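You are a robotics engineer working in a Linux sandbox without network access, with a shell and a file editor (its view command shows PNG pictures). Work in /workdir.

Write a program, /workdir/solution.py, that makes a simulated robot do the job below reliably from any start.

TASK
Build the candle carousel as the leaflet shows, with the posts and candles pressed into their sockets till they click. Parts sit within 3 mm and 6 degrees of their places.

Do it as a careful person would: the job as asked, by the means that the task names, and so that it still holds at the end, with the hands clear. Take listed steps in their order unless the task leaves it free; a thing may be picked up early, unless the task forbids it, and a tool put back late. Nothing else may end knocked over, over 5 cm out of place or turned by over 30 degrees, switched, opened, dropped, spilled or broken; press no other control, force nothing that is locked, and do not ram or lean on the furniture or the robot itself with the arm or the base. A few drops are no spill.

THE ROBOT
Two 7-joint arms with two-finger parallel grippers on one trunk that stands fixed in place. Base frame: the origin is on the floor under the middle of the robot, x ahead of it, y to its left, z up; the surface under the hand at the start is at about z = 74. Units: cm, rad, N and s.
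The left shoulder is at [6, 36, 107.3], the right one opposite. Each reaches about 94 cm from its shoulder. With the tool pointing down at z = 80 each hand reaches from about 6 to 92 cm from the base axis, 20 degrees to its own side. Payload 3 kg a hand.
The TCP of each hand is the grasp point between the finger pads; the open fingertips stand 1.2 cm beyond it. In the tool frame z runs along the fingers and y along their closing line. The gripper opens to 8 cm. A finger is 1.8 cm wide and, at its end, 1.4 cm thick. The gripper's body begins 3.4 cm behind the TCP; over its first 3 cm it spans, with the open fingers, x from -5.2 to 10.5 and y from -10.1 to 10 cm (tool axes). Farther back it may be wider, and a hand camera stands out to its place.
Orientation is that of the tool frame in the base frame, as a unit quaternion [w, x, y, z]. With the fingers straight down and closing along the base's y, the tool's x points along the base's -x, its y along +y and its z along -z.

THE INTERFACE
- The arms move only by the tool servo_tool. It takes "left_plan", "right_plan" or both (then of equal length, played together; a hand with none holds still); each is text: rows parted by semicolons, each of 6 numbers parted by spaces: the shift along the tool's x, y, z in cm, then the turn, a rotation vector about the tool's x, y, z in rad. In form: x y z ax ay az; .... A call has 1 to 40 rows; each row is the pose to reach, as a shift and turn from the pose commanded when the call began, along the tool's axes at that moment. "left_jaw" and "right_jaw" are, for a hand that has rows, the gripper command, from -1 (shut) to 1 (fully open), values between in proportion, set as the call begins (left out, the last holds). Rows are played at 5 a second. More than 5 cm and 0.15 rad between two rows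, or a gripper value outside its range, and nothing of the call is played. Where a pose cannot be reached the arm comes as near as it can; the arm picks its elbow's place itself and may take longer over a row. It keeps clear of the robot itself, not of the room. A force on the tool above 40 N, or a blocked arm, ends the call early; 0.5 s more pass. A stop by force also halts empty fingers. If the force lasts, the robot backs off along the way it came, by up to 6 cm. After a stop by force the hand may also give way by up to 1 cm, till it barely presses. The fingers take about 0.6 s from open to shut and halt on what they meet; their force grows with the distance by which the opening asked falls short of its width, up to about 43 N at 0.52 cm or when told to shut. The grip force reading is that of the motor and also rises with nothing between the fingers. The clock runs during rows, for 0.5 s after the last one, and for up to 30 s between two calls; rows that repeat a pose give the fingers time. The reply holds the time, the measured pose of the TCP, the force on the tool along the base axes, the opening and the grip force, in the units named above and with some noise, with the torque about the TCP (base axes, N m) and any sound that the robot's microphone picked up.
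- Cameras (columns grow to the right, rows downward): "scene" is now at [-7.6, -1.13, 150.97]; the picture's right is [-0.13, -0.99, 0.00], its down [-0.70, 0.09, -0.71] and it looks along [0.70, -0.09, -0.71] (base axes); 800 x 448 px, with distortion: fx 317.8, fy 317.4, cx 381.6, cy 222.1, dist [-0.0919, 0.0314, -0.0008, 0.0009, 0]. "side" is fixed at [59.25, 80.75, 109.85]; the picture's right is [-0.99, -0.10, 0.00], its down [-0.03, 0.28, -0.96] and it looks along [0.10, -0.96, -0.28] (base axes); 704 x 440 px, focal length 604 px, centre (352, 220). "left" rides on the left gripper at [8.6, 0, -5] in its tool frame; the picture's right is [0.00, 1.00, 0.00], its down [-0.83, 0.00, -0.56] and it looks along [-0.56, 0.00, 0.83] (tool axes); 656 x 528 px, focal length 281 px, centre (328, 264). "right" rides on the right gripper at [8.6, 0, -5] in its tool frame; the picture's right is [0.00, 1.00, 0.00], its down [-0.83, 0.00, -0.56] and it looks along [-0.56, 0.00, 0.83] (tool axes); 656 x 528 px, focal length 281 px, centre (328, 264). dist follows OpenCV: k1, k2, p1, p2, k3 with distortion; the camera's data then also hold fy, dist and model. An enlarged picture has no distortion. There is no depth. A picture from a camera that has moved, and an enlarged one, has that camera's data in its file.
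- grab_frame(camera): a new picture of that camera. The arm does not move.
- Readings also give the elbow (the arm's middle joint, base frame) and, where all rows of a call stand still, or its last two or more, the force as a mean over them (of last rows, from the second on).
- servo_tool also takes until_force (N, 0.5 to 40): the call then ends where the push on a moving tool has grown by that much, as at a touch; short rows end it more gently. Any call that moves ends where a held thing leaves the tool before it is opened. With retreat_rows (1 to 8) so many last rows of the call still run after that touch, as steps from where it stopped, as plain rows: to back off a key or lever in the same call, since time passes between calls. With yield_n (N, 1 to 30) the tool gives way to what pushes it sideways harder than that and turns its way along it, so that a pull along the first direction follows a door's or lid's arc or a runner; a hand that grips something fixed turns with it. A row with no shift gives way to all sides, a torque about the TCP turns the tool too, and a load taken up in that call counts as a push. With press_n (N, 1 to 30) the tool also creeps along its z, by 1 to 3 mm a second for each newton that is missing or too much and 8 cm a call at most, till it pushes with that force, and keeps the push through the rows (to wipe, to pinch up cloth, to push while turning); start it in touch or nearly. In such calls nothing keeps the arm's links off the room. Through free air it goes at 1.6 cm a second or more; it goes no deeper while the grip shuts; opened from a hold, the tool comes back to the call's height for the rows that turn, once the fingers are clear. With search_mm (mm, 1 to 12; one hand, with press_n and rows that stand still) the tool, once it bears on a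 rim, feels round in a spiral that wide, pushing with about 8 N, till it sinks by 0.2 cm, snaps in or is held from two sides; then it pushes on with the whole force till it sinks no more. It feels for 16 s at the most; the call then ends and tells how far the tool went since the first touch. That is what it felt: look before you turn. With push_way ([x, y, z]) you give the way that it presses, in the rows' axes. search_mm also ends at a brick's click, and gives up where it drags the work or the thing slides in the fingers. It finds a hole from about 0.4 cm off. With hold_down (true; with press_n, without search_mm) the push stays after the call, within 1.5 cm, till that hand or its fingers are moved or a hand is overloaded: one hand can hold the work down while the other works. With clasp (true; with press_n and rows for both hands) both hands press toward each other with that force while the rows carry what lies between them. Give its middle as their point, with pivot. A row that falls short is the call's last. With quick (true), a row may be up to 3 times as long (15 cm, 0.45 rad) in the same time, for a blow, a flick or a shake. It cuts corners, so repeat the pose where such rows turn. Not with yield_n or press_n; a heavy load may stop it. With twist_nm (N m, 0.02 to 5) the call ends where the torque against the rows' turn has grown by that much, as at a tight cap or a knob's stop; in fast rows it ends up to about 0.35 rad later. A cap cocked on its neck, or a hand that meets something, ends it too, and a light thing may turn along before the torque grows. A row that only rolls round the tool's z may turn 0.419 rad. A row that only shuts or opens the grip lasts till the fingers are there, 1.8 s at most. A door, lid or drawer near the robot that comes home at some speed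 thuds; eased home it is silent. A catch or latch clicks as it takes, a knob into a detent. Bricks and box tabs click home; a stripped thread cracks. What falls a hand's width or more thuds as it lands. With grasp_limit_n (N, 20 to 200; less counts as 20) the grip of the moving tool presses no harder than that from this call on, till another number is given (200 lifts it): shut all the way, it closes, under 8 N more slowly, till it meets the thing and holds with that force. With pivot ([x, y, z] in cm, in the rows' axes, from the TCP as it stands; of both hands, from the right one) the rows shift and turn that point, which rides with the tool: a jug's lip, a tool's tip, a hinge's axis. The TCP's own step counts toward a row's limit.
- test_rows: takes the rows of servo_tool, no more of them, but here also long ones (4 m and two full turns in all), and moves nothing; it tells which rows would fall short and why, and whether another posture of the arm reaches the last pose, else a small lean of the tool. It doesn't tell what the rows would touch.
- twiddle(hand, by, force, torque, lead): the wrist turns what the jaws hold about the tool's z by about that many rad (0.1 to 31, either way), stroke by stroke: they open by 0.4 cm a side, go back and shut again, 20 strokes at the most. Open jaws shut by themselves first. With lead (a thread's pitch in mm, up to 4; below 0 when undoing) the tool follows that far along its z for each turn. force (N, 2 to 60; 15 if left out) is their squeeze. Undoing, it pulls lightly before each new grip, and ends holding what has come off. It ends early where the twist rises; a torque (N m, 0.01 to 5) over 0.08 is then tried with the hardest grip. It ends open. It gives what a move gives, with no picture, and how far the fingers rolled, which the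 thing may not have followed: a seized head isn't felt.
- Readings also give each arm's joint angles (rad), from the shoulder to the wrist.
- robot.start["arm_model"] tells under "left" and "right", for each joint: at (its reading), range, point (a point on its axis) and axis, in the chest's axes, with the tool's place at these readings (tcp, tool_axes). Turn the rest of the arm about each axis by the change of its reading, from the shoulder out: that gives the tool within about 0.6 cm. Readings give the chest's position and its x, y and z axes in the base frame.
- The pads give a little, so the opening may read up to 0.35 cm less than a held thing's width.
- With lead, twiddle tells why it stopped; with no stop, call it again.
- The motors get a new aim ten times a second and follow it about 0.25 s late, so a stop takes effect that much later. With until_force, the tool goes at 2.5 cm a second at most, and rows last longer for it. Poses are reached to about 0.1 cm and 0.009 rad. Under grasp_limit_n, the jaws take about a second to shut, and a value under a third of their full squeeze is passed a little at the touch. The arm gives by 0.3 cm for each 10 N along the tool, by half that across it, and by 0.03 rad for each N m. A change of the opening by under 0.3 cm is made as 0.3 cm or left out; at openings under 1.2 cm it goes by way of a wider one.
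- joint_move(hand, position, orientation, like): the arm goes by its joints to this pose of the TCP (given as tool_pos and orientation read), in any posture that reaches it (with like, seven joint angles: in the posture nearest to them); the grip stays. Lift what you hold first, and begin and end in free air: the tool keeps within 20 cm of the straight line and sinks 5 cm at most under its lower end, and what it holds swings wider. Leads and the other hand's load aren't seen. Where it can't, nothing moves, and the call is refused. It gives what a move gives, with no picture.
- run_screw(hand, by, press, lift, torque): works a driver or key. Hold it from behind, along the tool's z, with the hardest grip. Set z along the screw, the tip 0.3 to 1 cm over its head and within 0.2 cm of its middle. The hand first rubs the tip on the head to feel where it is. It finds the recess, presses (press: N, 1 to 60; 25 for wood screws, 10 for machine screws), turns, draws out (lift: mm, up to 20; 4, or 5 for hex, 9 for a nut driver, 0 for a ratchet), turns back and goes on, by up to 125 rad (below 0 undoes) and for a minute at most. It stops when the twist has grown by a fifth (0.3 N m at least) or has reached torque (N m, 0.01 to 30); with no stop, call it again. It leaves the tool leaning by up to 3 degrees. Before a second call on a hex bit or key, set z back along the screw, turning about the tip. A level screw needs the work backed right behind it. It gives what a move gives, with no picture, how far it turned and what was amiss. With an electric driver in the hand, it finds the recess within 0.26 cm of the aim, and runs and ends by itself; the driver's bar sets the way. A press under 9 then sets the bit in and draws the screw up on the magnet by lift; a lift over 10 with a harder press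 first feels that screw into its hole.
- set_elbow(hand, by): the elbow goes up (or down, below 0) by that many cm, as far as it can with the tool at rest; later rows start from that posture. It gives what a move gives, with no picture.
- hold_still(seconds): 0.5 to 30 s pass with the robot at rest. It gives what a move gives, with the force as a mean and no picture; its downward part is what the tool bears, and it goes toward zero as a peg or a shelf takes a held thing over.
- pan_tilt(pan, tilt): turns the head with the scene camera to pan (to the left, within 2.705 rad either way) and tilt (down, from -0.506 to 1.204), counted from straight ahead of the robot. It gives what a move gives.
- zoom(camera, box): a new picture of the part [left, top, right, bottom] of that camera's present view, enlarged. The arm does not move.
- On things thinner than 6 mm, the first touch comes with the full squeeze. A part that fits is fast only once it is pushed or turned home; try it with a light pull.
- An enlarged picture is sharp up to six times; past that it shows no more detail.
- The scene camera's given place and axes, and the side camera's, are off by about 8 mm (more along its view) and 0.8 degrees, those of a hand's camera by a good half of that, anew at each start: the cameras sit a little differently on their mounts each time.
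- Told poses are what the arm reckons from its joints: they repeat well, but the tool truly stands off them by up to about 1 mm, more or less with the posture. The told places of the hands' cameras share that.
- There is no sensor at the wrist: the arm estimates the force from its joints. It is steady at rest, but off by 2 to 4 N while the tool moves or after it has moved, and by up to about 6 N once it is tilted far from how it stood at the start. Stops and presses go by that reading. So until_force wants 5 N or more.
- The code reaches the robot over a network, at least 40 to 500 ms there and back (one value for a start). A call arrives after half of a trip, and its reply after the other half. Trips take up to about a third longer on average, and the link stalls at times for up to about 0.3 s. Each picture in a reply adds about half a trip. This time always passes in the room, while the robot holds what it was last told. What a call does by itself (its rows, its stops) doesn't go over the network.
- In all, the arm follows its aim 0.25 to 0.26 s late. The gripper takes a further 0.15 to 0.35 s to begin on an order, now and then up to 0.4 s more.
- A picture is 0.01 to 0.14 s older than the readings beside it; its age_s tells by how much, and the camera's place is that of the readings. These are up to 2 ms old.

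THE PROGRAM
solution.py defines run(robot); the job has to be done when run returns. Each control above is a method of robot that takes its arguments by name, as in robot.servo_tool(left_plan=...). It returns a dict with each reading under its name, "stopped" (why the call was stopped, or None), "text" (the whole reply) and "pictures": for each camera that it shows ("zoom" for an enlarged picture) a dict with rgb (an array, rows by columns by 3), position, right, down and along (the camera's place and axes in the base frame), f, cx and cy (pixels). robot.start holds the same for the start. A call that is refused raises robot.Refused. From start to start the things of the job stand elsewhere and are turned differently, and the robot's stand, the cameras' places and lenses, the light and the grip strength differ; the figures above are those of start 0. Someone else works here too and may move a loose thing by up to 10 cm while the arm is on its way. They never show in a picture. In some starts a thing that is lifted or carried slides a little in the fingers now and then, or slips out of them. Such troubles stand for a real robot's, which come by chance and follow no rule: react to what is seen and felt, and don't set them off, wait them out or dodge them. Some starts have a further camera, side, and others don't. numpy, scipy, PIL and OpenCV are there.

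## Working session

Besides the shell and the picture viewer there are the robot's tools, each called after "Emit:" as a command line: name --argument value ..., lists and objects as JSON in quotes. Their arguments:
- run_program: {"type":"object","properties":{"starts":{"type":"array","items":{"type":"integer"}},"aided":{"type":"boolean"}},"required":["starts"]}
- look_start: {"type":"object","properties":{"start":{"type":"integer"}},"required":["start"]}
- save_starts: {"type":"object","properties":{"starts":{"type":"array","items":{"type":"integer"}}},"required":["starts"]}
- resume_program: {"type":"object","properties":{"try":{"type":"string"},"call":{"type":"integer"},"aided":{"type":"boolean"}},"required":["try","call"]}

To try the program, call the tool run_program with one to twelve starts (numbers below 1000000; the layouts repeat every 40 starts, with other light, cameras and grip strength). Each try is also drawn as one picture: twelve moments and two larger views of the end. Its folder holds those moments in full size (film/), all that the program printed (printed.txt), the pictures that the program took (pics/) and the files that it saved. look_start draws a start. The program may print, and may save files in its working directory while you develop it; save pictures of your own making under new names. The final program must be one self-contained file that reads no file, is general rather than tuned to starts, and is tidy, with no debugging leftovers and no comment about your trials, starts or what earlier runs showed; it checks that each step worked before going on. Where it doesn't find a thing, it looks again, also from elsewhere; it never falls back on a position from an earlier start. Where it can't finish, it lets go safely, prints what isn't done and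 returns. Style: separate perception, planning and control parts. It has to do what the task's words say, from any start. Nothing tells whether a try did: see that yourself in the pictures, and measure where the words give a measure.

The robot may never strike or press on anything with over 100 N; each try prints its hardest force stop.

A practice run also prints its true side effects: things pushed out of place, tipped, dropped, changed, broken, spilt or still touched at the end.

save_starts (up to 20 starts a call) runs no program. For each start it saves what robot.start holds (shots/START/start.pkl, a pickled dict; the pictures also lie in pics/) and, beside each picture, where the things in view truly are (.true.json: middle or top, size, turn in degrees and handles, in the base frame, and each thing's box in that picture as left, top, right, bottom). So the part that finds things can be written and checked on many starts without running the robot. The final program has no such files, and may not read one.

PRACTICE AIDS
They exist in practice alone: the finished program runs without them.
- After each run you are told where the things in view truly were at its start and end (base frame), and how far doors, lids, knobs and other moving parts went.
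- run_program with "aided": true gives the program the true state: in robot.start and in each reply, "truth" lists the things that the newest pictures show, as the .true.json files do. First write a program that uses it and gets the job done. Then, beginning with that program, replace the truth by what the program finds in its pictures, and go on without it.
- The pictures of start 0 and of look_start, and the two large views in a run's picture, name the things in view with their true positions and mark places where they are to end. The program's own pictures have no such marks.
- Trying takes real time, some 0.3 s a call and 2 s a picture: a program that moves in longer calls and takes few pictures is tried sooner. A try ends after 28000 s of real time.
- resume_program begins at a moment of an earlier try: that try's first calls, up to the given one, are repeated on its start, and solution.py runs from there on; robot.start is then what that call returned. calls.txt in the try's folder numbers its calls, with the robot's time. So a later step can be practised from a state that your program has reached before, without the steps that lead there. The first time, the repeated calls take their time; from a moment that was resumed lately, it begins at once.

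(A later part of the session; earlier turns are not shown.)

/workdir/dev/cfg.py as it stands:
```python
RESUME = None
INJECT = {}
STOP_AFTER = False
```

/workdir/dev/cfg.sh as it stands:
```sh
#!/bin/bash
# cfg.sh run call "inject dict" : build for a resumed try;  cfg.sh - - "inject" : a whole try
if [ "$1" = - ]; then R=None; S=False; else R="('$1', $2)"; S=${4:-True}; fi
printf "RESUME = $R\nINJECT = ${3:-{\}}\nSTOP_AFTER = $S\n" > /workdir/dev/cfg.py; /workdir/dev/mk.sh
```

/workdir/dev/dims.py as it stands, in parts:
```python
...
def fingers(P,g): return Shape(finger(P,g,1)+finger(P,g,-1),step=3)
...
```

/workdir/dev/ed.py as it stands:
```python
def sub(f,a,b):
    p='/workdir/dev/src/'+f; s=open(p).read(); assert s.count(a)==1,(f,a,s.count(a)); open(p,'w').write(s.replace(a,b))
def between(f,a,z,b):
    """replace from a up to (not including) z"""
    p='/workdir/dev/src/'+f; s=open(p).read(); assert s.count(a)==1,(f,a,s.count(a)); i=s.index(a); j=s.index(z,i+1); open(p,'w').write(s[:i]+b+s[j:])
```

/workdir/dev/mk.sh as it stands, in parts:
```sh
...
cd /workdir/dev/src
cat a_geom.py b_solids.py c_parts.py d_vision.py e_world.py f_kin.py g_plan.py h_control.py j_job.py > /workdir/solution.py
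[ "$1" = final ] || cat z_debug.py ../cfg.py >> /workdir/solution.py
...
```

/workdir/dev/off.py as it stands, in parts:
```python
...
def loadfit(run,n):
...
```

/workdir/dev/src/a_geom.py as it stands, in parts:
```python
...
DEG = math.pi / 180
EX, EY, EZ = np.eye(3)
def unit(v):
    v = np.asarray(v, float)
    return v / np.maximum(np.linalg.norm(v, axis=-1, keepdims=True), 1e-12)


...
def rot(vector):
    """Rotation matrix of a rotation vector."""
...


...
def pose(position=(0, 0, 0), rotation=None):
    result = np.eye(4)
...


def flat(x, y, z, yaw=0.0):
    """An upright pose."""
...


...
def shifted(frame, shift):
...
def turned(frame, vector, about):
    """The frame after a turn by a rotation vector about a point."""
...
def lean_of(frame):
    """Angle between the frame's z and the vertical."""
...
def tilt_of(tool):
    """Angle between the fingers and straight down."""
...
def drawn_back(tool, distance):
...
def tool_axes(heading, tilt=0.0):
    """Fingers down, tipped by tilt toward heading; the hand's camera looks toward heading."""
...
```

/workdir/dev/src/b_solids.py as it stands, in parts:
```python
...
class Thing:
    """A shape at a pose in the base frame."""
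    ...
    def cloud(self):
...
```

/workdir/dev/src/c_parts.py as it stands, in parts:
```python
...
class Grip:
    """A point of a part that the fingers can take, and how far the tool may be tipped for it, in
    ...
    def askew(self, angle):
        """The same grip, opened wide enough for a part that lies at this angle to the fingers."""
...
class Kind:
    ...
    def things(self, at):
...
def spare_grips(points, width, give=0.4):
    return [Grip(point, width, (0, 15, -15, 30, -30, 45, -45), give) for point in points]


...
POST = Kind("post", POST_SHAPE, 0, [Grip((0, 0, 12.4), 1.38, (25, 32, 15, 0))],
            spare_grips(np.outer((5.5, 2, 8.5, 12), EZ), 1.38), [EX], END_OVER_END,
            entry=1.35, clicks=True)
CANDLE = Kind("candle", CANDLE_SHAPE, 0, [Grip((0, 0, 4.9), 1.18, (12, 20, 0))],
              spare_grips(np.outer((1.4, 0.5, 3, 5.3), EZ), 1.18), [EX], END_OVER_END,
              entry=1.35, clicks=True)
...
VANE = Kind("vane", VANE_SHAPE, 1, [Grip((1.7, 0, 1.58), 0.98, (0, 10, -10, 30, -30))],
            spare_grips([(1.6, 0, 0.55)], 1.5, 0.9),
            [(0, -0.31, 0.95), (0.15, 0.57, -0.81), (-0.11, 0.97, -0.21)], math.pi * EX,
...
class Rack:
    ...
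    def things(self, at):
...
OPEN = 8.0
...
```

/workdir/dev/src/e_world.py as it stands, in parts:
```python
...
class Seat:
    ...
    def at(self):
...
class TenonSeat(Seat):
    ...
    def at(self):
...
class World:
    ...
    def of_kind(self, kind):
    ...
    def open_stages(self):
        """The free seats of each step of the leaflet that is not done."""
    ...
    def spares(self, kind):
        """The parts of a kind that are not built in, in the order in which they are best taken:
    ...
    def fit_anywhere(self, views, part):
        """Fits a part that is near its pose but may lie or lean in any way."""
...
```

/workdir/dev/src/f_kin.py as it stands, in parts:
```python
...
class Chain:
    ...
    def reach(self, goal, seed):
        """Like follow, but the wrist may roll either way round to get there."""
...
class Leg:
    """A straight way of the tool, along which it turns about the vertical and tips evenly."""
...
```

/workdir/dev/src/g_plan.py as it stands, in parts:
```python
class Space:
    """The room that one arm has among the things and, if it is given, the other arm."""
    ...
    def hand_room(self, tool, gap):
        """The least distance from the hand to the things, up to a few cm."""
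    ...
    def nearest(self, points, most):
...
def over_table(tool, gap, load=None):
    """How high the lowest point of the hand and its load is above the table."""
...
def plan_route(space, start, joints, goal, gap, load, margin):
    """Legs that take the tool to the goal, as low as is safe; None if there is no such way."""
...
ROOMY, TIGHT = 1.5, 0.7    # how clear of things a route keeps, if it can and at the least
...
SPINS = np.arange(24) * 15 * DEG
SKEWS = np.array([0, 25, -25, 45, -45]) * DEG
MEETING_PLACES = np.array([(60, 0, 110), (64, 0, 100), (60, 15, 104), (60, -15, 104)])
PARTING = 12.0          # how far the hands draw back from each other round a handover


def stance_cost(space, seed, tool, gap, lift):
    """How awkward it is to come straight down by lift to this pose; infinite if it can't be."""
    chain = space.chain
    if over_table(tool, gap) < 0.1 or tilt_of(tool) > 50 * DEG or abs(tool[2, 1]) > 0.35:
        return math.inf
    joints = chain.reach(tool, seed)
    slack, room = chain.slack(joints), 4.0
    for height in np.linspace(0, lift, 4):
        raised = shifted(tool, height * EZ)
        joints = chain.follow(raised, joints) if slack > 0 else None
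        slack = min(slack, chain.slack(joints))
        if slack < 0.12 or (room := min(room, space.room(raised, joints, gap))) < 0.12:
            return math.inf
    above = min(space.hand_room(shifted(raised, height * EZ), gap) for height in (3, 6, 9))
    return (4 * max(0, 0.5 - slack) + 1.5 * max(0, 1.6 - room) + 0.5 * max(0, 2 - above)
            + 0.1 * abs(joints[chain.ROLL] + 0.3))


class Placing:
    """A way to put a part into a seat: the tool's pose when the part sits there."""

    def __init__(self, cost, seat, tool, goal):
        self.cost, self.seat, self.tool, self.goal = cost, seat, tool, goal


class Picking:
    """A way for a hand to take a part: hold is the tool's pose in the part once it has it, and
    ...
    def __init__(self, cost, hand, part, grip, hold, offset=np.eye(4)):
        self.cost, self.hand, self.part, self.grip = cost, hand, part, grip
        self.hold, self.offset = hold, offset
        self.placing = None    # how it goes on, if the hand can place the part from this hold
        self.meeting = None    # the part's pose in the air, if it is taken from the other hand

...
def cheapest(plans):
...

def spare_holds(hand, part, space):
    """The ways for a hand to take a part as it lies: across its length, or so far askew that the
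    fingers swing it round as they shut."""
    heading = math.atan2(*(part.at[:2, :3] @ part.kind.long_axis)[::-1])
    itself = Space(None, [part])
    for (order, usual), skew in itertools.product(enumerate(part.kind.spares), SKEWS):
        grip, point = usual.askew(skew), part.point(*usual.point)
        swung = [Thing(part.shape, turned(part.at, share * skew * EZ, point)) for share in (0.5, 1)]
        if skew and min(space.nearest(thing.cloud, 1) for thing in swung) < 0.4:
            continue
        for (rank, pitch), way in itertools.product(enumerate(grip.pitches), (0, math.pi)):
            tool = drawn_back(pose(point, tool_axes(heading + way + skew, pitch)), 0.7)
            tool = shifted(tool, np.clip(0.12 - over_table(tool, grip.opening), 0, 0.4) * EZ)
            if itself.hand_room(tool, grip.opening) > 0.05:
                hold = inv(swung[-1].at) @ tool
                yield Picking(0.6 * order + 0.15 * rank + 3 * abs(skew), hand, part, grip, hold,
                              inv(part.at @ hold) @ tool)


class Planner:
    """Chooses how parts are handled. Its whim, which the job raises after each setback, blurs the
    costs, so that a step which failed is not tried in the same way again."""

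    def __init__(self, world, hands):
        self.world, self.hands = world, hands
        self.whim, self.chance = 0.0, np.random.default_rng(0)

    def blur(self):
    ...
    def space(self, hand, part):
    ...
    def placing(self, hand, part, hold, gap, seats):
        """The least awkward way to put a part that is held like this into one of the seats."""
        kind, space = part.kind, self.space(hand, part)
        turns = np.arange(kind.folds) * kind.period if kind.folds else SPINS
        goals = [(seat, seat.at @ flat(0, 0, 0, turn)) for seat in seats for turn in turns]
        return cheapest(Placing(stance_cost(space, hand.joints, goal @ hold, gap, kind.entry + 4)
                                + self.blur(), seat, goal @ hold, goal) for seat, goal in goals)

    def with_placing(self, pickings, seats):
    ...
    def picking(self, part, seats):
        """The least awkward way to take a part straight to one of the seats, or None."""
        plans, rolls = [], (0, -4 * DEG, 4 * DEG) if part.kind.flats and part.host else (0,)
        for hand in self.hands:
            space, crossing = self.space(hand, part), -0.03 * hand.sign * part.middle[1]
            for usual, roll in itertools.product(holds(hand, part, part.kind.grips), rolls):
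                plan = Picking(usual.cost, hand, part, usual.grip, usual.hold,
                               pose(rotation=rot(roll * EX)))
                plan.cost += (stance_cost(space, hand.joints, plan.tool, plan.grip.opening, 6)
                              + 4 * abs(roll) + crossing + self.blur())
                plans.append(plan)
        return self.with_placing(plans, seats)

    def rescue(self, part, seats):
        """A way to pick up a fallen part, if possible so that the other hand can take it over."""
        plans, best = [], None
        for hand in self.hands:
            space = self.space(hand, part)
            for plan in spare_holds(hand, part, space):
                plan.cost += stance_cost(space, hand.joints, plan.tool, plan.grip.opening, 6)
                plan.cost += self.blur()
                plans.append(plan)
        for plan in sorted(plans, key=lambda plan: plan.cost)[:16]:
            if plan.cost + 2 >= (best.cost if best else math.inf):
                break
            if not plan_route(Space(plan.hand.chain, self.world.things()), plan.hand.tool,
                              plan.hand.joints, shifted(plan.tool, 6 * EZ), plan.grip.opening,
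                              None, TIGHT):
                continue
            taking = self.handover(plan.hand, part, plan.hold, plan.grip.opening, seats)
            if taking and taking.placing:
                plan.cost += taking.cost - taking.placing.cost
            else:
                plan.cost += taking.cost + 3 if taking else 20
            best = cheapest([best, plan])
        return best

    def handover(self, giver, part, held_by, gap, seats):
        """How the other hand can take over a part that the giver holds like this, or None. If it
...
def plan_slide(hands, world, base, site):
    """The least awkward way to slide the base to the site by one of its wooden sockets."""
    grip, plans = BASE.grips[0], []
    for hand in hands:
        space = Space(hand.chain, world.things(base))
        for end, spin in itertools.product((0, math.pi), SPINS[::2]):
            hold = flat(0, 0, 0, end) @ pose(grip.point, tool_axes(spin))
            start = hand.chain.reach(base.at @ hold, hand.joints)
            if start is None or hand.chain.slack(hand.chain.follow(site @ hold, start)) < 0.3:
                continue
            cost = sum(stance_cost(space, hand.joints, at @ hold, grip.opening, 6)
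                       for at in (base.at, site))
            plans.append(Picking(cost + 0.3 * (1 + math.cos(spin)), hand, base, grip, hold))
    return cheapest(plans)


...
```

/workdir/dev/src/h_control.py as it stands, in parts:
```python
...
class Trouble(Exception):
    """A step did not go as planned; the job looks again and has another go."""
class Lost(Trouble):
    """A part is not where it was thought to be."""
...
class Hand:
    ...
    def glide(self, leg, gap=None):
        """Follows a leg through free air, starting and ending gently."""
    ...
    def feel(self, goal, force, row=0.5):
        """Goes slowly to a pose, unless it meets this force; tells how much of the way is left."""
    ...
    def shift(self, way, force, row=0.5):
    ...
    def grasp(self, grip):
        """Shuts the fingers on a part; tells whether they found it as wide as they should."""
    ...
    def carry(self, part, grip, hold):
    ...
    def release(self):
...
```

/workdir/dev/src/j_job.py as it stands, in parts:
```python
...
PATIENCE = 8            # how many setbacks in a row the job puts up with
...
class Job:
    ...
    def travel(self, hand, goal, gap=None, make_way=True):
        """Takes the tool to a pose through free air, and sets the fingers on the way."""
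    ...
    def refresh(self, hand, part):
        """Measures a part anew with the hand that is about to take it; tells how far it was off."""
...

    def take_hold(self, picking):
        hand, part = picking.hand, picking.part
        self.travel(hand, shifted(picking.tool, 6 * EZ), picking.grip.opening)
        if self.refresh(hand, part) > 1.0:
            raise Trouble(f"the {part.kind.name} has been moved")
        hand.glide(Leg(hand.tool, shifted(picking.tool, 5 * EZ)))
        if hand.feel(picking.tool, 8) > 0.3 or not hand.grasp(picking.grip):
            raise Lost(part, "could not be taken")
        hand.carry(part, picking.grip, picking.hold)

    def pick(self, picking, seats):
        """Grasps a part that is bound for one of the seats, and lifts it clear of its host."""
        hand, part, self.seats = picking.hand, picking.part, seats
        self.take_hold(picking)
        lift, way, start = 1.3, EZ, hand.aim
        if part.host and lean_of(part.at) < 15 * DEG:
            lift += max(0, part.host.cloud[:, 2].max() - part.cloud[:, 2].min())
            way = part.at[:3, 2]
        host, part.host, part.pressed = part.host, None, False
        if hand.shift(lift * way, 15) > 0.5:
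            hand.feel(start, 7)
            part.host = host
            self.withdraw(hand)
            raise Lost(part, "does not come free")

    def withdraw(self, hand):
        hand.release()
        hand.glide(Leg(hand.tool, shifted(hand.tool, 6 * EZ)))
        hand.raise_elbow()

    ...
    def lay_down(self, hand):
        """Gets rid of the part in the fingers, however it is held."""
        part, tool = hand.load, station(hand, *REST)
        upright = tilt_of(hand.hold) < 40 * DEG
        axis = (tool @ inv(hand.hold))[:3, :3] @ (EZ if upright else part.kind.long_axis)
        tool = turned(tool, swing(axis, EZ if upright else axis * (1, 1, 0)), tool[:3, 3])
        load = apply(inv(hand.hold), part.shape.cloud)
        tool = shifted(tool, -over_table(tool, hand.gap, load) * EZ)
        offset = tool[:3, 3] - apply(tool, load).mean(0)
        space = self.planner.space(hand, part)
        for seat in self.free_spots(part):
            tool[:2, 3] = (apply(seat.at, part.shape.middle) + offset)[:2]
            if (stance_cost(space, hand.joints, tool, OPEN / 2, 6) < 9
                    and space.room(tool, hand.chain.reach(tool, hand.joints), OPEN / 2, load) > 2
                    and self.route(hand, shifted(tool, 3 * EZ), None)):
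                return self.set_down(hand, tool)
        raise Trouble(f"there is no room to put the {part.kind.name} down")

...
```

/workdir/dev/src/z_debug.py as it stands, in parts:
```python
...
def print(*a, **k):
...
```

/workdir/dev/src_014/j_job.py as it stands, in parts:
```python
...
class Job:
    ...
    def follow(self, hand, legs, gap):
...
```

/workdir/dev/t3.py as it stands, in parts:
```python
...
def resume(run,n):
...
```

```bash
cd /workdir/dev; python3 - <<'E'
from ed import *
sub('c_parts.py','''    return [Grip(point, width, (0, 15, -15, 30, -30, 45, -45), give) for point in points]''',
'''    return [Grip(point, width, (0, 15, -15, 30, -30, 45, -45, 60, -60), give) for point in points]''')
sub('c_parts.py','spare_grips([(1.6, 0, 0.55)], 1.5, 0.9),','spare_grips([(x, 0, 0.55) for x in (1.6, 2.9, 0.3)], 1.5, 0.9),')
sub('g_plan.py','''SKEWS = np.array([0, 25, -25, 45, -45]) * DEG
''','''SKEWS = np.array([0, 25, -25, 45, -45]) * DEG
ROLLS = np.array([0, 6, -6, 18, -18]) * DEG
FROM_ABOVE = 6 * EZ
''')
between('g_plan.py','def stance_cost(','class Placing:','''def stance_cost(space, seed, tool, gap, approach=FROM_ABOVE):
    """How awkward it is to come to a pose straight from this offset; infinite if it can't be."""
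    chain = space.chain
    if (tilt_of(tool) > 65 * DEG or abs(tool[2, 1]) > 0.35 or over_table(tool, gap) < 0.1
            or space.hand_room(tool, gap) < 0.12):
        return math.inf
    joints = chain.reach(tool, seed)
    slack, room = chain.slack(joints), 4.0
    for share in np.linspace(0, 1, max(4, round(np.linalg.norm(approach) / 2))):
        raised = shifted(tool, share * approach)
        joints = chain.follow(raised, joints) if slack > 0 else None
        slack = min(slack, chain.slack(joints))
        if slack < 0.12 or (room := min(room, space.room(raised, joints, gap))) < 0.12:
            return math.inf
    above = min(space.hand_room(shifted(raised, height * EZ), gap) for height in (3, 6, 9))
    return (4 * max(0, 0.5 - slack) + 1.5 * max(0, 1.6 - room) + 0.5 * max(0, 2 - above)
            + 0.1 * abs(joints[chain.ROLL] + 0.3))


''')
sub('g_plan.py','''        self.placing = None    # how it goes on''','''        self.approach = FROM_ABOVE    # where the hand comes from, counted from the grip
        self.placing = None    # how it goes on''')
between('g_plan.py','def spare_holds(','class Planner:','''def spare_holds(hand, part, space):
    """The ways for a hand to take a part as it lies: across its length, or so far askew that the
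    fingers swing it round as they shut."""
    axis, itself = part.at[:3, :3] @ part.kind.long_axis, Space(None, [part])
    heading = math.atan2(axis[1], axis[0])
    for (order, usual), skew in itertools.product(enumerate(part.kind.spares), SKEWS):
        grip, point = usual.askew(skew), part.point(*usual.point)
        swung = [Thing(part.shape, turned(part.at, share * skew * EZ, point)) for share in (0.5, 1)]
        if skew and min(space.nearest(thing.cloud, 1) for thing in swung) < 0.4:
            continue
        for pitch, way, roll in itertools.product(grip.pitches, (0, math.pi), ROLLS):
            axes = rot(roll * axis) @ tool_axes(heading + way + skew, pitch)
            tool = drawn_back(pose(point, axes), 0.7)
            tool = shifted(tool, np.clip(0.12 - over_table(tool, grip.opening), 0, 0.4) * EZ)
            if itself.hand_room(tool, grip.opening) > 0.05:
                hold = inv(swung[-1].at) @ tool
                cost = 0.6 * order + 1.1 * abs(pitch) + 3 * abs(skew) + 12 * abs(roll)
                yield Picking(cost, hand, part, grip, hold, inv(part.at @ hold) @ tool)


''')
sub('g_plan.py','''        return cheapest(Placing(stance_cost(space, hand.joints, goal @ hold, gap, kind.entry + 4)
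                                + self.blur(), seat, goal @ hold, goal) for seat, goal in goals)
''','''        approach = (kind.entry + 4) * EZ
        return cheapest(Placing(stance_cost(space, hand.joints, goal @ hold, gap, approach)
                                + self.blur(), seat, goal @ hold, goal) for seat, goal in goals
                        if tilt_of(goal @ hold) < 50 * DEG)
''')
sub('g_plan.py','plan.cost += (stance_cost(space, hand.joints, plan.tool, plan.grip.opening, 6)','plan.cost += (stance_cost(space, hand.joints, plan.tool, plan.grip.opening)')
between('g_plan.py','    def rescue(self','            taking = self.handover(plan.hand','''    def stances(self, part, count):
        """The few least awkward ways to take a part as it lies: from above or, if it lies under
        something, along the fingers."""
        spaces = {hand: self.space(hand, part) for hand in self.hands}
        options = [plan for hand, space in spaces.items() for plan in spare_holds(hand, part, space)]
        plans = []
        for plan in sorted(options, key=lambda plan: plan.cost):
            if len(plans) == count and plan.cost > plans[-1].cost:
                break
            tool, hand = plan.tool, plan.hand
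            for extra, plan.approach in ((0, FROM_ABOVE), (2, -12 * tool[:3, 2])):
                cost = stance_cost(spaces[hand], hand.joints, tool, plan.grip.opening, plan.approach)
                if cost < math.inf and self.gets_to(plan):
                    plan.cost += cost + extra + self.blur()
                    plans = sorted([*plans, plan], key=lambda plan: plan.cost)[:count]
                    break
        return plans

    def gets_to(self, plan):
        hand = plan.hand
        return plan_route(Space(hand.chain, self.world.things()), hand.tool, hand.joints,
                          shifted(plan.tool, plan.approach), plan.grip.opening, None, TIGHT)

    def rescue(self, part, seats):
        """A way to pick up a fallen part, if possible so that the other hand can take it over."""
        best = None
        for plan in self.stances(part, 16):
            if plan.cost + 2 >= (best.cost if best else math.inf):
                break
''')
sub('g_plan.py','cost = sum(stance_cost(space, hand.joints, at @ hold, grip.opening, 6)','cost = sum(stance_cost(space, hand.joints, at @ hold, grip.opening)')
sub('j_job.py','stance_cost(space, hand.joints, tool, OPEN / 2, 6)','stance_cost(space, hand.joints, tool, OPEN / 2)')
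between('j_job.py','    def take_hold(self','    def withdraw(','''    def take_hold(self, picking):
        hand, part, approach = picking.hand, picking.part, picking.approach
        self.travel(hand, shifted(picking.tool, approach), picking.grip.opening)
        if self.refresh(hand, part) > 1.0:
            raise Trouble(f"the {part.kind.name} has been moved")
        hand.glide(Leg(hand.tool, shifted(picking.tool, approach - unit(approach))))
        if hand.feel(picking.tool, 8) > 0.3 or not hand.grasp(picking.grip):
            hand.feel(shifted(picking.tool, approach), 15, row=1.0)
            raise Lost(part, "could not be taken")
        hand.carry(part, picking.grip, picking.hold)

    def pick(self, picking, seats):
        """Grasps a part that is bound for one of the seats, and lifts it clear of its host."""
        hand, part, self.seats = picking.hand, picking.part, seats
        self.take_hold(picking)
        lift, way, start = 1.3, EZ, hand.aim
        if part.host and lean_of(part.at) < 15 * DEG and picking.placing:
            lift += np.clip(part.host.cloud[:, 2].max() - part.cloud[:, 2].min(), 0, 14)
            way = part.at[:3, 2]
        host, part.host, part.pressed = part.host, None, False
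        if hand.shift(lift * way, 15) > 0.5:
            hand.feel(start, 7)
            part.host = host
            self.withdraw(hand, picking.approach)
            raise Lost(part, "does not come free")
        if picking.approach is not FROM_ABOVE:
            hand.shift(picking.approach, 10)

''')
sub('j_job.py','''    def withdraw(self, hand):
        hand.release()
        hand.glide(Leg(hand.tool, shifted(hand.tool, 6 * EZ)))''','''    def withdraw(self, hand, way=FROM_ABOVE):
        hand.release()
        hand.glide(Leg(hand.tool, shifted(hand.tool, way)))''')
sub('j_job.py','lift += np.clip(part.host.cloud[:, 2].max() - part.cloud[:, 2].min(), 0, 14)','lift += max(0, part.host.cloud[:, 2].max() - part.cloud[:, 2].min())')
E
cat > t2.py <<'E'
exec(open("/workdir/dev/t3.py").read().split("\nif __name__")[0])
VERB=True
def show(j,p):
    t=time.time(); seats=j.world.open_stages()[0]; a=j.planner.picking(p,seats); t1=time.time()-t; a=a or j.planner.rescue(p,seats)
    print(p.kind.name,p.middle,a and (a.hand.side,round(a.cost,1),a.grip.point,'tilt',round(tilt_of(a.tool)/DEG),'roll',round(a.tool[2,1]/DEG),a.approach,bool(a.placing)),round(t1,1),round(time.time()-t,1))
j=resume('024_start47',341); show(j,j.world.spares(CANDLE)[0])
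w,V,T,d=loadfit('024_start49',167); p=T[0]; p.at=flat(89,19.3,74.8); w.fit_anywhere(V,p)
j=resume('024_start49',167); q=min(j.world.of_kind(POST),key=lambda x:x.at[2,2]); q.at=p.at; show(j,q)
E
python3 t2.py
```

```text
candle [85.05 26.05 74.64] None 0.0 1.1
post [88.82 22.01 85.7 ] ('left', np.float64(1.3), array([ 0. ,  0. , 12.4]), 'tilt', 20, 'roll', -17, array([0., 0., 6.]), True) 0.6 0.6
```

```bash
cd /workdir/dev; echo "if INJECT: PATIENCE = 4" >> src/z_debug.py; sed -i 's/^if INJECT: PATIENCE = 4$//' src/z_debug.py; python3 - <<'E'
s=open('/workdir/dev/cfg.sh').read()
s=s.replace('STOP_AFTER = $S\\n"','STOP_AFTER = $S\\nif INJECT: PATIENCE = 4\\n"'); open('/workdir/dev/cfg.sh','w').write(s)
E
./cfg.sh - - "{'any':dict(turntable=.1,tree=.1,post=.2,candle=.25,crossbar=.2,spindle=.4,vane=.35)}"; cat cfg.py; python3 fake.py 3 7 2>&1 | tail -4
```

```text
2773 /workdir/solution.py
RESUME = None
INJECT = {'any':dict(turntable=.1,tree=.1,post=.2,candle=.25,crossbar=.2,spindle=.4,vane=.35)}
STOP_AFTER = False
if INJECT: PATIENCE = 4
The carousel is built.
3 calls 297 rows 1920 minslack 0.16 swivel 1.05 worst (3.76, 'vane') site [65. -6.] 27s
The carousel is built.
7 calls 291 rows 1825 minslack 0.07 swivel 0.83 worst (3.7, 'vane') site [65. -2.] 23s
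```

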